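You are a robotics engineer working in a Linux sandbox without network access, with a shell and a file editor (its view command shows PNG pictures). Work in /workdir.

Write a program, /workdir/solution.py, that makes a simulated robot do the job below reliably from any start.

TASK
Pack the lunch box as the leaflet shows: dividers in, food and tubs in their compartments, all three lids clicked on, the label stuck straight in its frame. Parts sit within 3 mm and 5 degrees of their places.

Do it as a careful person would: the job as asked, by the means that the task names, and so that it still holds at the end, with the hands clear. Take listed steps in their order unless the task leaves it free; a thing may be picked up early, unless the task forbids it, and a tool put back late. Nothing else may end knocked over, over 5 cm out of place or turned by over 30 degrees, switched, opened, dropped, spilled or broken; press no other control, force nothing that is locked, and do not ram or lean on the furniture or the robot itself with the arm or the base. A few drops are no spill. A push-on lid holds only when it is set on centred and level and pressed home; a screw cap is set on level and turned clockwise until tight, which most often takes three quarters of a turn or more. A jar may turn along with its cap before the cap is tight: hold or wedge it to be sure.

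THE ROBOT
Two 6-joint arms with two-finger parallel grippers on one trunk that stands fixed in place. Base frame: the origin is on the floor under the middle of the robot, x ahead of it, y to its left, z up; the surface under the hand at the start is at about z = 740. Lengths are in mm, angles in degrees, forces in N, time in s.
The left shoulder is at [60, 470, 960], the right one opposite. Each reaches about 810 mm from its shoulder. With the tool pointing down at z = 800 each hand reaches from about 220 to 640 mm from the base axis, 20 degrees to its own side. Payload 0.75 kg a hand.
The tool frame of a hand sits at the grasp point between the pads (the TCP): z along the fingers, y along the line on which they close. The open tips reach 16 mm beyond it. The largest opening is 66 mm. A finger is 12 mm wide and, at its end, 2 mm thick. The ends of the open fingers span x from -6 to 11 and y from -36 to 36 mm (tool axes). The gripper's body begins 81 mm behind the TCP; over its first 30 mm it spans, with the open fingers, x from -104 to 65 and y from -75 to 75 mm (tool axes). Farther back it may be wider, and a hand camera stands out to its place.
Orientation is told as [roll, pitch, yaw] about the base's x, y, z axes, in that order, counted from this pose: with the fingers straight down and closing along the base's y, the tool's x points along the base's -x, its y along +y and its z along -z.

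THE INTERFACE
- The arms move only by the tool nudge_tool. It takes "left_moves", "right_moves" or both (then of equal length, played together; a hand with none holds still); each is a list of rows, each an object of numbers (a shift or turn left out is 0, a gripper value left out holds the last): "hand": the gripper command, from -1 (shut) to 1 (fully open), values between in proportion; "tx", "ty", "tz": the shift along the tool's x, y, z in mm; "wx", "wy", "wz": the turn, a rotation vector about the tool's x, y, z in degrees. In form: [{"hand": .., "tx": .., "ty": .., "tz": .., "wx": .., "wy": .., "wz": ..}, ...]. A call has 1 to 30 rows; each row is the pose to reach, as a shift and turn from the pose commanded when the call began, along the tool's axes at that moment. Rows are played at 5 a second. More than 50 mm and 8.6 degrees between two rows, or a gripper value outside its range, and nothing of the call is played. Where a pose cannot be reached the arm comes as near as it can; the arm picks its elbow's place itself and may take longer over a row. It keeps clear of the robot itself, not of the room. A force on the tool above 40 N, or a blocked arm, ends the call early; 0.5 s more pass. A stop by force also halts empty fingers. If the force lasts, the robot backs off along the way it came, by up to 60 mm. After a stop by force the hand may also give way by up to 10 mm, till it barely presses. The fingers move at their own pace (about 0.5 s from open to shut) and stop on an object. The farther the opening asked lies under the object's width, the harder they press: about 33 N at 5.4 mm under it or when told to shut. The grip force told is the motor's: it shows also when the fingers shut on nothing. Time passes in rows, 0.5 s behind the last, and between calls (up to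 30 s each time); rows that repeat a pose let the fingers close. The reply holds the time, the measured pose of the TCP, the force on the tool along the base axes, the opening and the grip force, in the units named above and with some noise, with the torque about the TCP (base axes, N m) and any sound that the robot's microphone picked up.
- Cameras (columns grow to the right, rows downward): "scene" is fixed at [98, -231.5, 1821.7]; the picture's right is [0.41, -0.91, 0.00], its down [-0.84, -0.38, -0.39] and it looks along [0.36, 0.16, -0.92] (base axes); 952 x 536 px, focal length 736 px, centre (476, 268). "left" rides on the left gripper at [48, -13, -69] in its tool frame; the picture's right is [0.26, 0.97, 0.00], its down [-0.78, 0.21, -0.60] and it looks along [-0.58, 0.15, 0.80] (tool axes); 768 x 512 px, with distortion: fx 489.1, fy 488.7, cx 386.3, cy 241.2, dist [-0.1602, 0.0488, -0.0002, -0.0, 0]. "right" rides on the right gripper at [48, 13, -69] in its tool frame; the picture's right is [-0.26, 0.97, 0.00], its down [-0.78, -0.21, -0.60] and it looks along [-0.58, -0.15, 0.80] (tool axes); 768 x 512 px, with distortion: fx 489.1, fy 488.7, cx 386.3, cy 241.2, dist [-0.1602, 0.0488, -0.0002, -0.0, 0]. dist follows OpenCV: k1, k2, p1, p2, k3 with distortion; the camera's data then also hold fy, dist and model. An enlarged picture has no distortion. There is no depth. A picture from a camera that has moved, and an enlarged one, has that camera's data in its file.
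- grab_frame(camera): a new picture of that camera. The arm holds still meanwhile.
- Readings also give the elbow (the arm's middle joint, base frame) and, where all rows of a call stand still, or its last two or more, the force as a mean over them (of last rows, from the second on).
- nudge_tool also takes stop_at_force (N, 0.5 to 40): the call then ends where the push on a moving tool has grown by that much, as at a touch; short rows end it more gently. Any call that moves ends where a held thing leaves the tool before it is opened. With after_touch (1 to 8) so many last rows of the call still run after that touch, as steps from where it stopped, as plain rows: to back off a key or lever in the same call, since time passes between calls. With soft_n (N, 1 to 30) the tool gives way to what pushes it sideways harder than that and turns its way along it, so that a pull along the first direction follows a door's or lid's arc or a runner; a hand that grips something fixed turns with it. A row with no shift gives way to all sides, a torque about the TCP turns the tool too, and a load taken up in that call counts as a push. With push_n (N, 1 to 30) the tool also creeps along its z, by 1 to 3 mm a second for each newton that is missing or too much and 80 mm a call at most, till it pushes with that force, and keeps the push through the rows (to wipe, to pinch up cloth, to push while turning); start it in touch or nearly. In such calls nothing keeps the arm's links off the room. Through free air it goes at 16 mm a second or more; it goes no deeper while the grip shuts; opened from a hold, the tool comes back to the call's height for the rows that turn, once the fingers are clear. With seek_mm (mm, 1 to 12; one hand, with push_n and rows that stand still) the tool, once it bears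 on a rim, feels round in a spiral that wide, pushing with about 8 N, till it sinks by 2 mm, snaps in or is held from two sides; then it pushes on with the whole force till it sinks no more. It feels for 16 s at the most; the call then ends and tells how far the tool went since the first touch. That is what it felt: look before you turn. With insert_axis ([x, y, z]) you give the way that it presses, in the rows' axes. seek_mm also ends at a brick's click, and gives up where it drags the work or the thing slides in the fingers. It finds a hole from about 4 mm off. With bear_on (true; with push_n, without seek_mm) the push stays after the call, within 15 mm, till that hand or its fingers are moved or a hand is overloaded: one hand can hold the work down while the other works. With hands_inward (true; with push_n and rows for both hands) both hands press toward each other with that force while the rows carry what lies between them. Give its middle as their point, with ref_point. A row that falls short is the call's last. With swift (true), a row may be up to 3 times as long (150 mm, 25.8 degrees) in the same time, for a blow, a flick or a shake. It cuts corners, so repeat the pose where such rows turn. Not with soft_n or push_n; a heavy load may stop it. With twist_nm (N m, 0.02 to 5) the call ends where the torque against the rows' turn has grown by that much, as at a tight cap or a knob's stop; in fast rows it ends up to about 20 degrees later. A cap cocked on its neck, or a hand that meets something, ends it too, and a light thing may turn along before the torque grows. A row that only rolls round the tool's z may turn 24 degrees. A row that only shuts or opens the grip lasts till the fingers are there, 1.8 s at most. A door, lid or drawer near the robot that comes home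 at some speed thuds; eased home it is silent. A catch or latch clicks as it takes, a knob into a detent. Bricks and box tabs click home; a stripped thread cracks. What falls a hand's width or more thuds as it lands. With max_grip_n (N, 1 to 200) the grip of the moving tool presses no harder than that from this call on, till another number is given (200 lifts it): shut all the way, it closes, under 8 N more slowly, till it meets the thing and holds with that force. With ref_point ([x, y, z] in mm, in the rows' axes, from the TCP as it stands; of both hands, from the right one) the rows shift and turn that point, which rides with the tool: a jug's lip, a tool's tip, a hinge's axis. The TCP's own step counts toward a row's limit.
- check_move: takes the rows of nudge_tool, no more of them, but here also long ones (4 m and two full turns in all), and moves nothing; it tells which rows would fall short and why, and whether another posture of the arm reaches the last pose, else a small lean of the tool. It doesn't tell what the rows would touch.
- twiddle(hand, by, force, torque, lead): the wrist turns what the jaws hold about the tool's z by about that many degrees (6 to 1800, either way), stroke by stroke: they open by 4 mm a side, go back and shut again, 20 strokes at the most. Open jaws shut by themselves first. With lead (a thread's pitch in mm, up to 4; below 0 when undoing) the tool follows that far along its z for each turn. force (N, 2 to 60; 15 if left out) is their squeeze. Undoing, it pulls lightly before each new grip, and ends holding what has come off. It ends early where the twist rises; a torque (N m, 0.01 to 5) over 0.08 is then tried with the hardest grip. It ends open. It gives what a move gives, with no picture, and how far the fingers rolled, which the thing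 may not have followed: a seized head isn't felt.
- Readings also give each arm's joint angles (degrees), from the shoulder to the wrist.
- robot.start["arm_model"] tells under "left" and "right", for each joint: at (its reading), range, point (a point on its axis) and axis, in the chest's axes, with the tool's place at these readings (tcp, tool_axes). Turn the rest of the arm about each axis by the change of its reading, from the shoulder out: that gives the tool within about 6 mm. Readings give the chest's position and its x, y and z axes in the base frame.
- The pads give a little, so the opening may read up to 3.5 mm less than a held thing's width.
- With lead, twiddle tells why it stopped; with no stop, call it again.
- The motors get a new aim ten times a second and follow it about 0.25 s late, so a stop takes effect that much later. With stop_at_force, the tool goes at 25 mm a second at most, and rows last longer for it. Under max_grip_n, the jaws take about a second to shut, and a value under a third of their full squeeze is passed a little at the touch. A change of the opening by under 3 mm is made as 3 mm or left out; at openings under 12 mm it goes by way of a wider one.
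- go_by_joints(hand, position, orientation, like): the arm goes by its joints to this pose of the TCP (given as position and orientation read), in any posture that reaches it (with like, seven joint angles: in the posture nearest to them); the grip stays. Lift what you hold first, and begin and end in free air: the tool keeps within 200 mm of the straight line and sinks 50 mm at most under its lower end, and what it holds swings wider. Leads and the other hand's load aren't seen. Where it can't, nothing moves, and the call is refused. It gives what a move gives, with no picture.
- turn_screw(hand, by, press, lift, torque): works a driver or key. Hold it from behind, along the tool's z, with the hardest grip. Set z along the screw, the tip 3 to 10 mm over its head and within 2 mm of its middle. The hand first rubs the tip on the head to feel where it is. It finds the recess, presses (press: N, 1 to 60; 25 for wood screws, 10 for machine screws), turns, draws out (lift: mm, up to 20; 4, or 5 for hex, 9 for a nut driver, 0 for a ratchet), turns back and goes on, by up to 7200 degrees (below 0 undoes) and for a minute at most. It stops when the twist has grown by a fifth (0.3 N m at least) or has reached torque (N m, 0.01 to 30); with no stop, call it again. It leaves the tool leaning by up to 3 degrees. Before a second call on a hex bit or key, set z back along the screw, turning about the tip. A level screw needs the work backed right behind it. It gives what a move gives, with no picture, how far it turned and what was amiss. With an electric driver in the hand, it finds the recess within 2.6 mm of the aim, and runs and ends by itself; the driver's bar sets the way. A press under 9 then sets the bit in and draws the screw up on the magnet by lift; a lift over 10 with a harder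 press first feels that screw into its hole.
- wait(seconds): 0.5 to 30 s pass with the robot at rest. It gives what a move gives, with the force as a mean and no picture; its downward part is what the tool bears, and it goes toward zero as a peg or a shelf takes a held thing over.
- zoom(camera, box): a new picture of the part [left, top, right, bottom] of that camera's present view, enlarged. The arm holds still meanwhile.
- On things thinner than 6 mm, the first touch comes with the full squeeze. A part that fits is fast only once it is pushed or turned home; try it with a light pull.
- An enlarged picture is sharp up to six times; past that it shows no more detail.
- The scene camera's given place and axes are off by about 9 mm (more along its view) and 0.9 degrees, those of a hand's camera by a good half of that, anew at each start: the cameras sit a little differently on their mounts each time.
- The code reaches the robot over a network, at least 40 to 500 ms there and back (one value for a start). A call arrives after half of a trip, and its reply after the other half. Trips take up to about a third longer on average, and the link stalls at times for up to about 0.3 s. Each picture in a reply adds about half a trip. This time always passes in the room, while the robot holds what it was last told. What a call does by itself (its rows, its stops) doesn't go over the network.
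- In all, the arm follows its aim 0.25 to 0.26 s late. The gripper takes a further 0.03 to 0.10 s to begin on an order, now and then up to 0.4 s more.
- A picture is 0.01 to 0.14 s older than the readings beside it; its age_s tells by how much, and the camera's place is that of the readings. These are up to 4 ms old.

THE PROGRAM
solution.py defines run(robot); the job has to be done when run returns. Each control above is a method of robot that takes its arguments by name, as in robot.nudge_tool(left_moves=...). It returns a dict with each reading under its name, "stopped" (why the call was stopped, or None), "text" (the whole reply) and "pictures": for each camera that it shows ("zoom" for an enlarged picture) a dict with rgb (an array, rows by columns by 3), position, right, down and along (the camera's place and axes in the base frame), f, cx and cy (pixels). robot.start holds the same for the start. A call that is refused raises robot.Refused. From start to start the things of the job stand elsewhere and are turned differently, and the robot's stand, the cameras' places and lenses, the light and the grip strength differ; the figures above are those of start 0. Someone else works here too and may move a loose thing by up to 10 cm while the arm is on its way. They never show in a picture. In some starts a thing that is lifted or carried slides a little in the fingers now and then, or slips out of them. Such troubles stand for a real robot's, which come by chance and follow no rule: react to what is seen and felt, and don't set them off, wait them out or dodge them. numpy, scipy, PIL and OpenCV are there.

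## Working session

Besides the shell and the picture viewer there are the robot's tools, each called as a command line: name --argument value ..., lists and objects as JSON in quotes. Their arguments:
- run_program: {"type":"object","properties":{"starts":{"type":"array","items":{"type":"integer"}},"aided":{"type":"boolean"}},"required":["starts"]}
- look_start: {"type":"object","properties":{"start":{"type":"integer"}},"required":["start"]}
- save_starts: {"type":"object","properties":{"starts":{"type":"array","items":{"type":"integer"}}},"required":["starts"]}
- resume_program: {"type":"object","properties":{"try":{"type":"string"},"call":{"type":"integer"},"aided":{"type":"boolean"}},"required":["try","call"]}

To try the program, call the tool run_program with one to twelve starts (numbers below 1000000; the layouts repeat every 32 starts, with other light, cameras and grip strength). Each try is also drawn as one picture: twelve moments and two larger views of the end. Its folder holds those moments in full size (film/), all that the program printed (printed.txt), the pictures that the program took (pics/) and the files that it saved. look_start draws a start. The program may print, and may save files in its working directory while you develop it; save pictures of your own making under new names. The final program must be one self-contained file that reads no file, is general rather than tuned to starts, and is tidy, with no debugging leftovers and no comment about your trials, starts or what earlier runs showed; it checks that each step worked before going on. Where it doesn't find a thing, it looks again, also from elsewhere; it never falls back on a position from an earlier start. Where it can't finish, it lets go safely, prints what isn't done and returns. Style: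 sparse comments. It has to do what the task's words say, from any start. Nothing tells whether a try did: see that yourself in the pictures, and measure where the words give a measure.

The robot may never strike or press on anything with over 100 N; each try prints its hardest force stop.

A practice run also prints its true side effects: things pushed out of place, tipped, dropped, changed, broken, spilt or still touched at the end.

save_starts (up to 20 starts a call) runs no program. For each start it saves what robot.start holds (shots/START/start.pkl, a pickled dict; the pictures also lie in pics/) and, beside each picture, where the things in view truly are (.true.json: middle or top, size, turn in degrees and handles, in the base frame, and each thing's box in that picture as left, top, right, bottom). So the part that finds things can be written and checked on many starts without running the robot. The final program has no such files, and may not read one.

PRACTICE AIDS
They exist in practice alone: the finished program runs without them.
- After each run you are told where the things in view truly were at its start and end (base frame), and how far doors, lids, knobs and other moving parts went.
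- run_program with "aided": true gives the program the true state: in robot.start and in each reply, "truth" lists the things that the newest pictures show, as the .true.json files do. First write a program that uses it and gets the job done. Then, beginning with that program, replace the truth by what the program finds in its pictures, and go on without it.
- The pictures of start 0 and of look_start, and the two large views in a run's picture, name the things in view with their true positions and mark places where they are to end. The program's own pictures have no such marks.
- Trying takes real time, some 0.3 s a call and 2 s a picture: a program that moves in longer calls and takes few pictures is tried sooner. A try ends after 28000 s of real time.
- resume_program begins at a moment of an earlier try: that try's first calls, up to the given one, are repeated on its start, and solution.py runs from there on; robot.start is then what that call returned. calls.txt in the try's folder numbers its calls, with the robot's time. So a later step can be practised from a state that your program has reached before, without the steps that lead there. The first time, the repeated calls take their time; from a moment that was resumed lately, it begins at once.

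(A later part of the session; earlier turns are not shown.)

```bash
cd /workdir; for s in 46 17 18 26; do echo == $s; grep -E "divider (left|right)|inject|slot|mishap|in hand|FAILED|release" runs/040_start$s/dev.txt | sed -e 's/\[(\[.*//' | awk '/slot/ {n++; if (n%3) next} {print}' | cut -c1-115 | head -32; done
```

```text
== 46
[66] long divider right boxed cost 24.5 lean 16 [ 418.92 -157.15  744.  ] [ 18.52  65.81  34.04   6.25  64.83 104.2
[68]    mishap the long divider isn't where it was
[73] long divider right boxed cost 24.5 lean 16 [ 418.89 -157.3   744.  ] [ 18.52  65.81  34.03   6.25  64.84 104.2
[81]    in hand [-1.17 -0.28  0.65  0.06 -1.95  0.14] fit 0.99 vis 0.31 [ 416.7  -159.3   801.49] -3.8 2.5 
[81]    inject [3.5 0.7 2.5]
[86]       slot -1 [ 2.23 -0.72  1.06 -0.04 -0.35 -0.15] [-6.1 -3.5  0.7]
[89]    release [-6.14 -0.05 -2.16  0.19  0.04  0.02] [ 2.8  1.  12.6]
[94] short divider right boxed cost 13.6 lean 20 [ 372.08 -154.73  744.  ] [16.63 64.12 38.78 19.52 68.68 98.95] [ 
[102]    in hand [ 2.65  0.71 -6.26  0.1   1.27  0.27] fit 0.99 vis 0.32 [ 372.49 -153.98  810.39] -94.1 0.9 
[102]    inject [ 3.5  0.7 -2.5]
[107]       slot -1 [-0.48 -0.54  0.18 -0.19 -0.09 -0.04] [1.6 2.1 1.8]
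[110]    release [ 1.2   7.55  3.97  0.54 -0.51  0.09] [-3.9 -3.7 13.9]
[115] short divider right boxed cost 5.5 lean 10 [ 453.96 -152.21  744.  ] [ 21.16  60.39  44.16   9.9   72.08 -72.
[127]    in hand [-0.55 -0.15 -0.45 -0.02 -0.19  0.18] fit 0.90 vis 0.31 [ 454.92 -152.41  806.34] -94.1 0.3 
[127]    inject [3.5 0.7 2.5]
[132]       slot 1 [ 1.87  0.15  3.15  0.43 -0.45 -0.1 ] [-6.  -5.8  4.2]
[135]    mishap the right hand met something on its way down
[138]    in hand [-0.74  1.29  3.36  0.12  0.77 -0.53] fit 0.19 vis 0.31 [ 448.7  -149.8   790.51] -93.3 1.4 
[138]    inject [3.5 0.7 2.5]
[144]       slot 1 [-1.43  1.44  0.06  0.27  0.38  0.21] [-7.1 -4.7  6.9]
[145]    mishap the right hand met something on its way down
[148]    in hand [-1.71  0.72  3.    0.1   0.49  0.43] fit 0.20 vis 0.31 [ 450.66 -150.9   788.12] -95.4 1.8 
[148]    inject [ 3.5 -0.7 -2.5]
[156]       slot 1 [-1.87 -1.12 -3.9  -0.02  0.33  0.04] [-6.8 -4.8  0.7]
[158]    mishap the right hand met something on its way down
[161]    in hand [-0.8   1.09  3.11  0.11  0.83 -0.25] fit 0.19 vis 0.31 [ 456.76 -147.23  791.78] -94.4 1.5 
[161]    inject [3.5 0.7 2.5]
[167]       slot 1 [ 0.15  0.7  -1.83 -0.16  0.07 -0.03] [-6.1 -4.9  0.8]
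[169]    mishap the right hand met something on its way down
[172]    in hand [-0.87  1.16  3.09  0.11  0.68 -0.4 ] fit 0.21 vis 0.31 [ 455.07 -147.91  791.3 ] -94.5 1.2 
[172]    inject [ 3.5 -0.7  2.5]
[177]       slot 1 [ 0.83 -1.21 -3.1   0.1   0.25 -0.26] [-5.  -4.6 -0.2]
== 17
[66] long divider right boxed cost 11.7 lean 11 [ 380.73 -133.75  744.  ] [ 22.22  62.06  39.89  15.59  72.03 -79.2
[79]    in hand [-4.05 -0.22  3.39 -0.3  -0.37  0.1 ] fit 0.96 vis 0.39 [ 384.84 -131.56  803.37] -91.3 0.8 
[79]    inject [ 3.5  0.7 -2.5]
[86]       slot -1 [-0.42  0.8   2.05 -0.16 -0.28  0.36] [2.4 2.8 0.9]
[88]    mishap the right hand met something on its way down
[91]    in hand [-10.53  -0.58  -3.58  -0.05 -10.79   0.19] fit 0.97 vis 0.38 [ 378.34 -126.14  801.63] -91.4 9.9 
[91]    inject [-3.5 -0.7 -2.5]
[97]       slot 1 [ 0.32 -0.43 -1.98 -0.18  0.02 -0.19] [-6.  -4.4  0.3]
[100]    release [ 0.74 -5.71 -0.97 -0.07 -0.13  0.01] [-5.1 -3.8  5.6]
[104] short divider right boxed cost 5.0 lean 0 [ 380.61 -100.05  744.  ] [ 27.2   60.1   43.33   6.56  76.9  108.4
[112]    in hand [ 8.93  0.9  -7.48  0.33  2.59  0.65] fit 0.98 vis 0.28 [ 373.81 -101.82  810.13] -2.4 2.3 
[112]    inject [ 3.5 -0.7  2.5]
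[118]       slot -1 [ 1.41  1.63  8.09  0.29 -0.63  0.24] [-6.3 -5.9  8.6]
[119]    mishap the right hand met something on its way down
[122]    in hand [ 1.19  0.27  3.57  0.   -5.19  0.36] fit 0.91 vis 0.27 [ 374.02 -101.03  789.26] -1.5 4.2 
[122]    inject [-3.5  0.7  2.5]
[129]       slot -1 [ 1.92  1.22  4.24 -0.15 -0.3  -0.02] [-8.8 -7.7 10.2]
[130]    mishap the right hand met something on its way down
[133]    in hand [ 1.94  0.27  0.93  0.03 -3.04  0.08] fit 0.94 vis 0.31 [ 374.74 -105.2   787.78] -0.4 2.1 
[133]    inject [-3.5  0.7  2.5]
[140]       slot -1 [ 4.11 -1.83  5.45 -0.07 -0.46 -0.5 ] [-7.6 -8.7 10.9]
[141]    mishap the right hand met something on its way down
[144]    in hand [ 0.53  0.07  2.26 -0.02 -3.86  0.06] fit 0.94 vis 0.31 [ 379.1  -109.68  785.62] 0.6 2.9 
[144]    inject [-3.5  0.7  2.5]
[150]       slot -1 [-0.65  0.99  3.62 -0.04 -0.17  0.3 ] [-8.9 -6.5  8.1]
[151]    mishap the right hand met something on its way down
[154]    in hand [ 2.26  2.93  4.6  -0.11 -6.1   5.48] fit 0.16 vis 0.32 [ 378.63 -117.09  798.52] -4.3 1.8 
[154]    inject [-3.5 -0.7  2.5]
[161]       slot -1 [ 2.77  3.27 12.61  0.68 -1.06 -0.01] [-7.1 -6.  15.4]
[162]    mishap the right hand met something on its way down
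FAILED the short divider doesn't go into its place
== 18
[66] long divider right boxed cost 17.0 lean 21 [ 451.12 -188.66  744.  ] [13.51 62.98 41.37 17.55 60.59 98.21] [ 2
[68]    mishap the long divider isn't where it was
[73] long divider right boxed cost 17.0 lean 21 [ 451.17 -188.77  744.  ] [13.52 62.97 41.4  17.55 60.58 98.21] [ 2
[85]    in hand [ 1.36  0.04 -2.    0.    0.25  0.05] fit 0.98 vis 0.32 [ 449.56 -188.76  808.5 ] -90.2 0.3 
[85]    inject [ 3.5 -0.7  2.5]
[93]       slot 1 [ 1.78  2.37  4.82  0.6  -0.66  0.01] [-5.9 -3.4  3.7]
[96]    mishap the right hand met something on its way down
[99]    in hand [ 1.92 -0.25 -6.47  0.24  0.74 -2.04] fit 0.32 vis 0.31 [ 445.5  -190.91  800.64] -87.8 0.4 
[99]    inject [ 3.5 -0.7  2.5]
[109]       slot 1 [ 0.35 -0.42 -2.4   0.02  0.34  0.2 ] [-6.5 -3.9  0. ]
[111]    mishap the right hand met something on its way down
[114]    in hand [ 1.61 -0.25 -6.37  0.2   0.06 -2.09] fit 0.30 vis 0.31 [ 449.24 -189.57  800.75] -87.6 1.0 
[114]    inject [ 3.5  0.7 -2.5]
[124]       slot 1 [ 0.34  0.49 -1.97  0.01  0.16  0.2 ] [-5.9 -3.6  1.5]
[126]    mishap the right hand met something on its way down
[129]    in hand [ 1.19 -0.38 -6.    0.15  0.34 -2.23] fit 0.31 vis 0.31 [ 455.45 -188.02  802.91] -88.6 0.4 
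[129]    inject [ 3.5 -0.7 -2.5]
[134]       slot 1 [ 0.57  0.24  0.18 -0.09 -0.03  0.23] [-6.  -3.9  0.7]
[136]    mishap the right hand met something on its way down
[139]    in hand [ 1.3  -0.05 -6.72  0.04  0.22 -1.84] fit 0.32 vis 0.31 [ 451.52 -189.61  805.45] -89.0 0.1 
[139]    inject [3.5 0.7 2.5]
[146]       slot 1 [ 0.21  0.73 -1.17 -0.07 -0.11  0.26] [-4.9 -2.8  0.6]
[148]    mishap the right hand met something on its way down
FAILED the long divider doesn't go into its place
== 26
[65] long divider right boxed cost 18.3 lean 21 [ 405.89 -239.67  744.  ] [ 16.05  64.94  37.52  14.12  63.52 102.0
[67]    mishap the long divider isn't where it was
[72] long divider right boxed cost 18.3 lean 21 [ 405.82 -239.78  744.  ] [ 16.05  64.94  37.52  14.12  63.52 102.0
[74]    mishap the long divider isn't where it was
[78] long divider right boxed cost 18.3 lean 21 [ 405.82 -239.77  744.  ] [ 16.05  64.94  37.52  14.12  63.52 102.0
[88]    mishap the right hand was stopped on its way
[88]    mishap the right hand was stopped on its way
[94] long divider right boxed cost 19.5 lean 21 [ 405.82 -239.78  744.  ] None [ 23.63  21.96 124.02  32.89  24.28 
[102]    in hand [-0.06  0.05 -1.41 -0.01 -0.02  0.1 ] fit 0.98 vis 0.30 [ 406.76 -243.29  807.16] -107.6 1.0 
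[102]    inject [-3.5  0.7  2.5]
[108]       slot -1 [-1.03  1.3   0.18  0.05 -0.14  0.18] [0.  0.3 2.5]
[111]    release [ 2.71  2.49 -0.58  0.7  -1.   -0.06] [-4.1 -1.9 19.1]
[116] short divider right boxed cost 5.8 lean 10 [ 419.9  -200.09  744.01] [ 21.88  59.51  46.37   5.21  68.71 112.
[124]    in hand [-1.29 -0.48  0.99 -0.11  0.13  0.14] fit 0.99 vis 0.28 [ 422.59 -203.52  801.86] -17.9 1.0 
[124]    inject [ 3.5 -0.7 -2.5]
[129]       slot -1 [ 0.58  0.16  1.49 -0.13 -0.26  0.43] [-6.3 -4.1  0.9]
[132]    release [-5.85  3.21 -0.01  0.21 -0.21  0.17] [-2.5 -1.3  6.5]
[137] short divider right boxed cost 13.4 lean 30 [ 390.02 -274.13  744.01] [14.42 65.55 39.36 26.43 67.86 98.51] [
[149]    in hand [-0.31 -0.12 -0.22 -0.15 -0.08  0.02] fit 0.99 vis 0.28 [ 389.18 -276.17  803.  ] -17.0 0.4 
[149]    inject [3.5 0.7 2.5]
[154]       slot -1 [ 1.52 -0.41  2.13  0.04 -0.27 -0.01] [-4.9 -1.1  2.1]
[157]    release [-6.35  1.37 -0.76  0.12  0.22  0.03] [-2.4 -3.6 15.9]
```

```bash
cd /workdir; ls; ls runs | tail -20; wc -l src/*; cat src/70_job.py
```

```text
__pycache__
dev
pics
runs
shots
solution.py
src
src_038
start0
v
033_start2
033_start31
034_start2
035_start2
036_start31
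037_start0
037_start2
037_start31
037_start8
038_start0
038_start2
038_start31
038_start37
038_start46
038_start8
040_start17
040_start18
040_start21
040_start26
040_start46
   291 src/10_core.py
   254 src/20_arm.py
   220 src/30_calib.py
   275 src/40_things.py
   162 src/50_plan.py
   297 src/60_cell.py
   338 src/70_job.py
   295 src/80_lids.py
  2132 total


# ---------------------------------------------------------------- pick and place

SKIRT = 8.5
SLIDING = np.array([3.0, 0.7, 2.0, 0.5, 3.0, 2.0])


def holds(arm, kind):
    return arm.gap == 0 and arm.width > max(0.5, kind.width - 8)


class Packer(Cell):
    def lookout(self, arm, tool, thing, gap):
        """A pose close above a grasp from which the hand's camera sees the thing."""
        points, solids = hand_points(gap), self.solids()
        for height in range(50 if thing.kind is BIG_LID else int(thing.kind.height - thing.kind.hold) + 22, 130, 6):
            for pose in (tool * Pose([14, 0, height / tool.R[2, 2]]), tool * Pose([0, 0, height / tool.R[2, 2]])):
                if clearance([pose], points, solids)[0] > 11 and arm.joints(pose, None, 2, 2) is not None:
                    return pose
        return tool.up(CARRY - TABLE)

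    def spot(self, arm, thing):
        """Corrects a loose thing's pose by the hand's camera; for a thing in the box, the arm's."""
        kind, before = thing.kind, thing.pose
        if thing.box and kind is not BIG_LID:
            self.trimmed_glance(arm)
            return
        view = self.glance(arm)
        if isinstance(kind, Divider):
            pose, fitting, visible = fit_pose(kind, thing.pose, [view], LYING * [0, 1, 1, 1, 1, 0.3] + 0.01, 6.0)
            seen = fitting > 0.6 and visible > 0.15
            thing.put(pose, thing.box)
        else:
            seen = self.resight(view, thing, 14, 0)
        if not seen:
            thing.lose(before.p)
            raise Mishap("the %s isn't where it was" % kind.name)
        dbg("   spot", before.to(thing.pose)[[0, 1, 5]])

    def hide_others(self, view, thing):
        for solid in walls(self.box.pose, *BOX, 3):
            if (view.pose.p - solid.pose.p) @ unit((solid.pose.p - self.box.pose.p) * [1, 1, 0]) > 0:
                view.hide(solid.corners(), 2)
        for other in self.things:
            if other.box and other is not thing and other.seat.p[2] + other.kind.height > thing.seat.p[2] + 10:
                view.hide(other.pose(other.kind.hull), 1.2 * view.pixels_per_mm(other.pose.p))

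    def take(self, thing, plan):
        """Returns the thing's pose in tool axes."""
        arm, kind = plan.arm, thing.kind
        self.travel(arm, self.lookout(arm, thing.pose * plan.taking, thing, plan.gap), gap=plan.gap)
        self.spot(arm, thing)
        tool = thing.pose * plan.taking
        height = max(kind.height - kind.hold + 12, min(arm.pose.p[2] - tool.p[2], 45))
        above = tool * Pose([0, 0, height / tool.R[2, 2]])
        above = above if arm.joints(above, arm.q, 2, 2) is not None else tool.up(height)
        arm.go(above, speed=70)
        if plan.gap - grip_width(kind) < 12:
            arm.settle(above, 1.0, PAD, 2.5, 1.5)
        self.lower(arm, tool, 14 if thing.box else 45)
        arm.settle(tool, 1.0 if thing.box else 1.5, PAD, 3.0 if kind.height > 35 else 1.5, 1.2, 4)
        width = arm.set_gap(0, kind.squeeze)
        dbg("   grip", tool.to(arm.pose), "width %.1f force %.1f" % (width, arm.reply[arm.side + "_finger_force"]))
        if abs(width - kind.width) > 4.5 or width < 0.8:
            arm.set_gap(plan.gap)
            raise Mishap("the fingers missed the %s" % kind.name)
        held, ideal = arm.pose.inv() * thing.pose, plan.hanging.inv()
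        ideal.p[[0, 2]] += (held(plan.taking(PAD)) - ideal(plan.taking(PAD)))[[0, 2]]
        return ideal

    def lower(self, arm, goal, step, lag=4.5):
        """Goes down in steps, so that whatever is in the way is only touched lightly."""
        way = arm.pose.p - goal.p
        way = way if norm(way[:2]) > 3.5 else UP * way[2]
        count = max(1, int(np.ceil((way[2] - 2) / step)))
        for left in range(count - 1, -1, -1):
            stage = goal.shifted(way * left / count)
            done = arm.go(stage, speed=45)
            dbg("      lower", stage.to(arm.pose), arm.force)
            if not done or arm.pose.p[2] - stage.p[2] > lag:
                raise Mishap("the %s hand met something on its way down" % arm.side)

    def withdraw(self, arm):
        """Draws the open fingers back along their own length."""
        back = arm.pose * Pose([0, 0, -26])
        if arm.pose.p[2] < CARRY + 10 and arm.pose.R[2, 2] > -0.995 and arm.joints(back, arm.q, 2, 2) is not None:
            arm.go(back, speed=50)

    def in_hand(self, arm, thing, held, views):
        sigma = SLIDING / thing.kind.rough ** np.array([0, 1, 0.5, 1, 1, 2])
        pose, fitting, visible = fit_pose(thing.kind.boxed, arm.pose * held, views, sigma, 7.0, arm.pose * Pose(PAD))
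        dbg("   in hand", held.to(arm.pose.inv() * pose), "fit %.2f vis %.2f" % (fitting, visible), pose.p, "%.1f %.1f" % (pose.yaw, pose.tilt), truth_of("", pose.p))
        if thing.kind in (LONG, SHORT):
            # Seen nearly edge-on, a divider shows no more than whether it has slid far.
            slid = np.linalg.norm(pose(thing.kind.hull) - (arm.pose * held)(thing.kind.hull), axis=1).max()
            return arm.pose.inv() * pose if fitting > 0.8 and visible > 0.05 and slid > 8 else held
        return arm.pose.inv() * pose if fitting > 0.35 and visible > 0.15 else held

    def tool_for(self, kind, goal, held, plan):
        """The tool's pose that brings the held thing to its goal; round and soft things aren't set level anew."""
        tool = goal * held.inv()
        if kind.round or kind.rough > 1:
            R = (goal * plan.hanging).R
            R = R if kind.round else rz(goal.yaw - Pose(R=R @ held.R).yaw) @ R
            middle = UP * kind.height / 2
            tool = Pose(goal(middle) - R @ held(middle), R)
        return tool

    def carry(self, thing, plan, held, seat):
        """Brings a gripped thing above its seat in the box or, with no seat, its spot on the table. Returns goal and held."""
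        arm, kind = plan.arm, thing.kind
        goal = self.box.pose * seat if seat else plan.end
        tool = self.tool_for(kind, goal, held, plan)
        change = arm.pose.to(tool)
        if seat and norm(change[:3]) < 15 and norm(change[3:]) < 14 and kind not in (LONG, SHORT, TUB_LID, BIG_LID):
            arm.go(arm.pose.up(3), tool.up(3), speed=20)
            return goal, held
        self.travel(arm, tool.up(CARRY - goal.p[2] if seat else 25), thing, held)
        if not holds(arm, kind):
            raise Mishap("the %s slipped out" % kind.name)
        if not seat:
            return goal, held
        views = [self.track_box()]
        if norm((self.box.pose * seat).p - goal.p) > 12:
            raise Mishap("the box has moved")
        if kind is BIG_LID:
            views.append(self.glance(arm))
        elif kind in (LONG, SHORT):
            views.append(self.trimmed_glance(arm, (arm.pose * held)(kind.hull)))
        else:
            views = [self.trimmed_glance(arm, (arm.pose * held)(kind.hull))]
            for other in self.things:
                if other.box and kind.marks is None:
                    views[0].hide(other.pose(other.kind.hull))
        return self.box.pose * seat, self.in_hand(arm, thing, held, views)

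    def set_down(self, thing, plan, goal, held, boxed):
        arm, kind = plan.arm, thing.kind
        tool = self.tool_for(kind, goal, held, plan)
        middle = held(UP * kind.height / 2)
        if kind is BIG_LID:
            self.hook_on(arm, goal, held)
            arm.set_gap(30)
            return thing.put(goal, self.box)
        if kind in (LONG, SHORT):
            self.slot_in(arm, kind, goal, held)
        elif boxed and kind is TUB_LID:
            arm.go(tool.up(9), speed=50)
            arm.settle(tool.up(9), 0.5, middle, 1.2, 1.0)
        elif boxed and arm.pose.p[2] > tool.p[2] + 15:
            entry = tool.up(TABLE + BOX[2] + 3 - goal.p[2])
            arm.go(entry, speed=50)
            arm.settle(entry, 1.2, middle, 2.0, 1.2)
        if kind not in (LONG, SHORT):
            self.lower(arm, tool.up(1.5), 16 if boxed else 30)
            arm.settle(tool.up(1.5), 0.7 if boxed else 2.5, middle, 1.2, 1.2, 6)
        dbg("   release", tool.to(arm.pose), arm.force)
        arm.set_gap(self.room_to_open(arm, thing, goal.p[2] if kind is not TUB_LID else TABLE))
        self.withdraw(arm)
        thing.put(goal, self.box if boxed else None)

    def slot_in(self, arm, kind, goal, held):
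        """Dips one end of a divider between its guides, sets it against that wall, and then lets the other end in."""
        def tool(end, shift, first, second):
            slope = np.degrees(np.arcsin((second - first) / (2 * kind.half[0])))
            return goal * Pose([end * shift, 0, BOX[2] - FLOOR + (first + second) / 2], ry(end * slope)) * held.inv()

        def spare(end):
            q = arm.joints(tool(end, 4, -11, 8), arm.q, 0.5, 0.0)
            return -np.inf if q is None else min(np.abs(q - arm.limits.T).min(), abs(q[4]))

        end = max((1, -1), key=spare)
        arm.go(tool(end, -3.5, 7, 26), speed=50)
        arm.settle(tool(end, -3.5, 7, 26), 1.0, held([end * kind.half[0], 0, 0]), 2.0, 0.5)
        for stage in ((-3.5, -11, 8), (3, -11, 8), (4, -11, -11)):
            arm.go(tool(end, *stage), speed=20, free=False)
            dbg("      slot", end, tool(end, *stage).to(arm.pose), arm.force)
        seated = (goal * Pose([end * 3, 0, 0]) * held.inv())
        self.lower(arm, seated, 18, 7.5)
        arm.go(seated.up(-5), speed=20, free=False)

    def hook_on(self, arm, goal, held):
        """Hangs one corner of the big lid over the box, draws it against the walls and then lets the rest down."""
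        far = -np.sign(held.inv().p[0])
        side = -np.sign(goal.inv()(arm.shoulder)[1])
        outward = np.array([far, side, 0.0])
        corner = outward * BOX + UP * SKIRT

        def tool(shift, height, lean):
            lid = goal * Pose(corner + shift * outward + height * UP, rot(lean * np.array([-5 * side, 3.5 * far, 0])))
            return lid * Pose(-corner) * held.inv()

        arm.go(tool(3, SKIRT + 5, 1), speed=40)
        arm.settle(tool(3, SKIRT + 5, 1), 1.2, held(corner), 1.5, 0.6)
        for stage in (tool(3, 1.5, 1), tool(-2.5, 1.5, 1), tool(-2.5, 0.5, 0.4), tool(-2, -1.5, 0)):
            arm.go(stage, speed=14, free=False)
            dbg("      hook", stage.to(arm.pose), arm.force, truth_of("cream"))

    def room_to_open(self, arm, thing, floor):
        """The opening that leaves the fingers about as far from other things as from the one they let go."""
        solids = self.solids(thing) + [Solid(standing(0, 0, 0), 2000, 2000, floor - 1)]
        for play in (9, 7, 5.5, 4.5, 3.5):
            gap = min(OPENING, arm.width + 2 * play)
            if clearance([arm.pose], hand_points(round(gap)), solids)[0] > play / 2 - 1:
                break
        return gap

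    def free_room(self, thing):
        """Points of the table, and how far each is from anything but this thing."""
        view = self.scene((400, 0), (210, 260))
        top, seen, grid = view.flat(view.rgb, (400, 0), (210, 260), TABLE, 2.0)
        level = top.mean(2)
        plain = seen & (np.ptp(top, axis=2) < 0.14 * level) & (np.abs(np.log(level / cv2.medianBlur(level, 5))) < 0.05)
        plain &= np.abs(np.log(level / view.brightness)) < 0.3
        plain[:3] = plain[-3:] = plain[:, :3] = plain[:, -3:] = False
        room = 2.0 * cv2.distanceTransform(cv2.medianBlur(plain.view(np.uint8), 3), cv2.DIST_L2, 5)
        for solid in self.solids(thing) + ([Solid(self.tray, *TRAY)] if self.tray else []):
            room = np.minimum(room, solid.distance(grid + 3 * UP))
        return grid, room

    def relay(self, thing, goal):
        """The cost of going by way of a free spot of the table, and the plan to that spot."""
        kind, solids, best = thing.kind, self.solids(thing), None
        grid, room = self.free_room(thing)
        reach = np.array([np.linalg.norm((grid - arm.shoulder)[..., :2], axis=-1) for arm in self.arms])
        distances = [norm((thing.pose.p - arm.shoulder)[:2]) for arm in self.arms]
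        # The best spots are in easy reach of both hands; a far thing may first have to be drawn nearer to one.
        wishes = [(np.abs(reach.max(0) - 560), False)] * 4
        if min(distances) > 640:
            wishes += [(np.abs(reach[np.argmin(distances)] - 590), True)] * 3
        cramped = 3 * np.maximum(kind.half[0] + 30 - room, 0) + 1e4 * (room < kind.half[1] + 7)
        for unease, nearer in wishes:
            index = np.unravel_index((unease + cramped).argmin(), room.shape)
            if cramped[index] >= 1e4 or best and best[0] < 8:
                break
            for yaw in (0,) if kind.round else (0, 45, 90, 135):
                spot = standing(*grid[index], yaw)
                if Solid(spot, *kind.half, 10, kind.corner).distance(grid[room < 1] + UP).min(initial=9) < 6:
                    continue
                second = best_plan(self.arms, kind, spot, goal, solids, self.leaflet)
                rest = second.cost if second else 12 if nearer and unease[index] < 30 else None
                first = rest is not None and best_plan(self.arms, kind, thing.pose, spot, solids, self.leaflet)
                if first and (not best or first.cost + rest < best[0]):
                    best = (first.cost + rest, first)
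            cramped[np.linalg.norm(grid - grid[index], axis=-1) < 30] = 2e4
        return best

    def move(self, thing, aside=False):
        """One pick and place toward the thing's place, or to a spot aside. Returns whether it went to its place."""
        kind, goal = thing.kind, self.box.pose * thing.place
        plan = not aside and best_plan(self.arms, kind, thing.pose, goal, self.solids(thing), self.leaflet,
                                       (4, 2.5) if thing.box and kind is not BIG_LID else (7, 4.5),
                                       (lambda arm, q: 10 * self.covering(arm, q)) if kind is BIG_LID else None)
        boxed = True
        if (not plan or plan.cost > 12 and not thing.box) and kind not in (LONG, SHORT, BIG_LID):
            relay = self.relay(thing, goal)
            if relay and (not plan or relay[0] + 6 < plan.cost):
                plan, boxed = relay[1], False
        if not plan:
            raise Failed("the %s can't be brought to its place" % kind.name)
        dbg(thing.kind.name, plan.arm.side, "boxed" if boxed else "relay", "cost %.1f lean %.0f" % (plan.cost, 180 - plan.taking.tilt), plan.end.p, plan.arm.joints(thing.pose * plan.taking), plan.arm.joints(plan.end * plan.hanging))
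        held = self.take(thing, plan)
        self.deliver(thing, plan, held, boxed)
        self.park(plan.arm)
        return boxed

    def deliver(self, thing, plan, held, boxed):
        arm, seat = plan.arm, self.box.pose.inv() * plan.end if boxed else None
        thing.lose()
        for _ in range(5):
            try:
                goal, held = self.carry(thing, plan, held, seat)
                return self.set_down(thing, plan, goal, held, boxed)
            except Mishap as mishap:
                dbg("   mishap", mishap)
                if not holds(arm, thing.kind):
                    thing.lose(arm.pose.p)
                    raise
        raise Failed("the %s doesn't go into its place" % thing.kind.name)

    def fetch(self, thing, aside=False):
        """Goes on until a thing has been set down at its place, or aside."""
        while True:
            checkpoint(self)
            thing.tries += 1
            if thing.tries > 12:
                raise Failed("the %s isn't in its place" % thing.kind.name)
            try:
                if not thing.pose:
                    self.find(thing)
                if not thing.box:
                    self.update(thing)
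                if self.move(thing, aside) or aside:
                    return
            except Mishap as mishap:
                dbg("   mishap", mishap)
                for arm in self.arms:
                    if arm.gap:
                        self.withdraw(arm)
                    self.park(arm)
                self.inspect()

    def inspect(self):
        """Measures where the things in the box lie."""
        view = self.track_box()
        blocked = view.hidden.copy()
        for thing in self.things:
            view.hidden = blocked.copy()
            if thing.slotted:
                pose, fitting, _ = fit_pose(thing.kind, self.box.pose * thing.place, [view], LYING * [0, 0.1, 1, 1, 1, 0.01] + 0.01, 1.5)
                thing.put(pose if fitting > 0.7 else thing.pose, self.box)
                dbg("   lies", thing.kind.name, "%.2f" % fitting, thing.place.to(thing.seat)[[0, 1]], true_seat(thing))
            elif thing.box:
                self.hide_others(view, thing)
                seen = self.resight(view, thing, 8, 2 if thing.kind.half[0] > 50 else 12)
                dbg("   lies", thing.kind.name, seen, thing.place.to(thing.seat)[[0, 1]], "%.1f" % wrap(thing.seat.yaw - thing.place.yaw, 180), true_seat(thing))
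                if not seen and self.shown(view, thing):
                    thing.lose()

    def shown(self, view, thing):
        return view.shows(thing.pose(thing.look.outline(thing.pose, view.pose.p)[0])).mean() > 0.4

    def pack(self, things):
        """Moves the things in their order until all lie in their places."""
        while True:
            amiss = [thing for thing in things if thing.miss()[0] > thing.limit or thing.miss()[1] > 4]
            for thing in things:
                thing.limit = thing.limit if thing in amiss else max(thing.limit, 2.85)
            if not amiss:
                return
            thing, middle_bite = amiss[0], self.of_kind(BITE)[-1]
            if thing.kind is BITE and thing is not middle_bite and middle_bite.box:
                self.fetch(middle_bite, aside=True)
            thing.placings += bool(thing.box)
            thing.limit = 2.3 + 0.2 * thing.placings
            self.fetch(thing)
            self.inspect()
```

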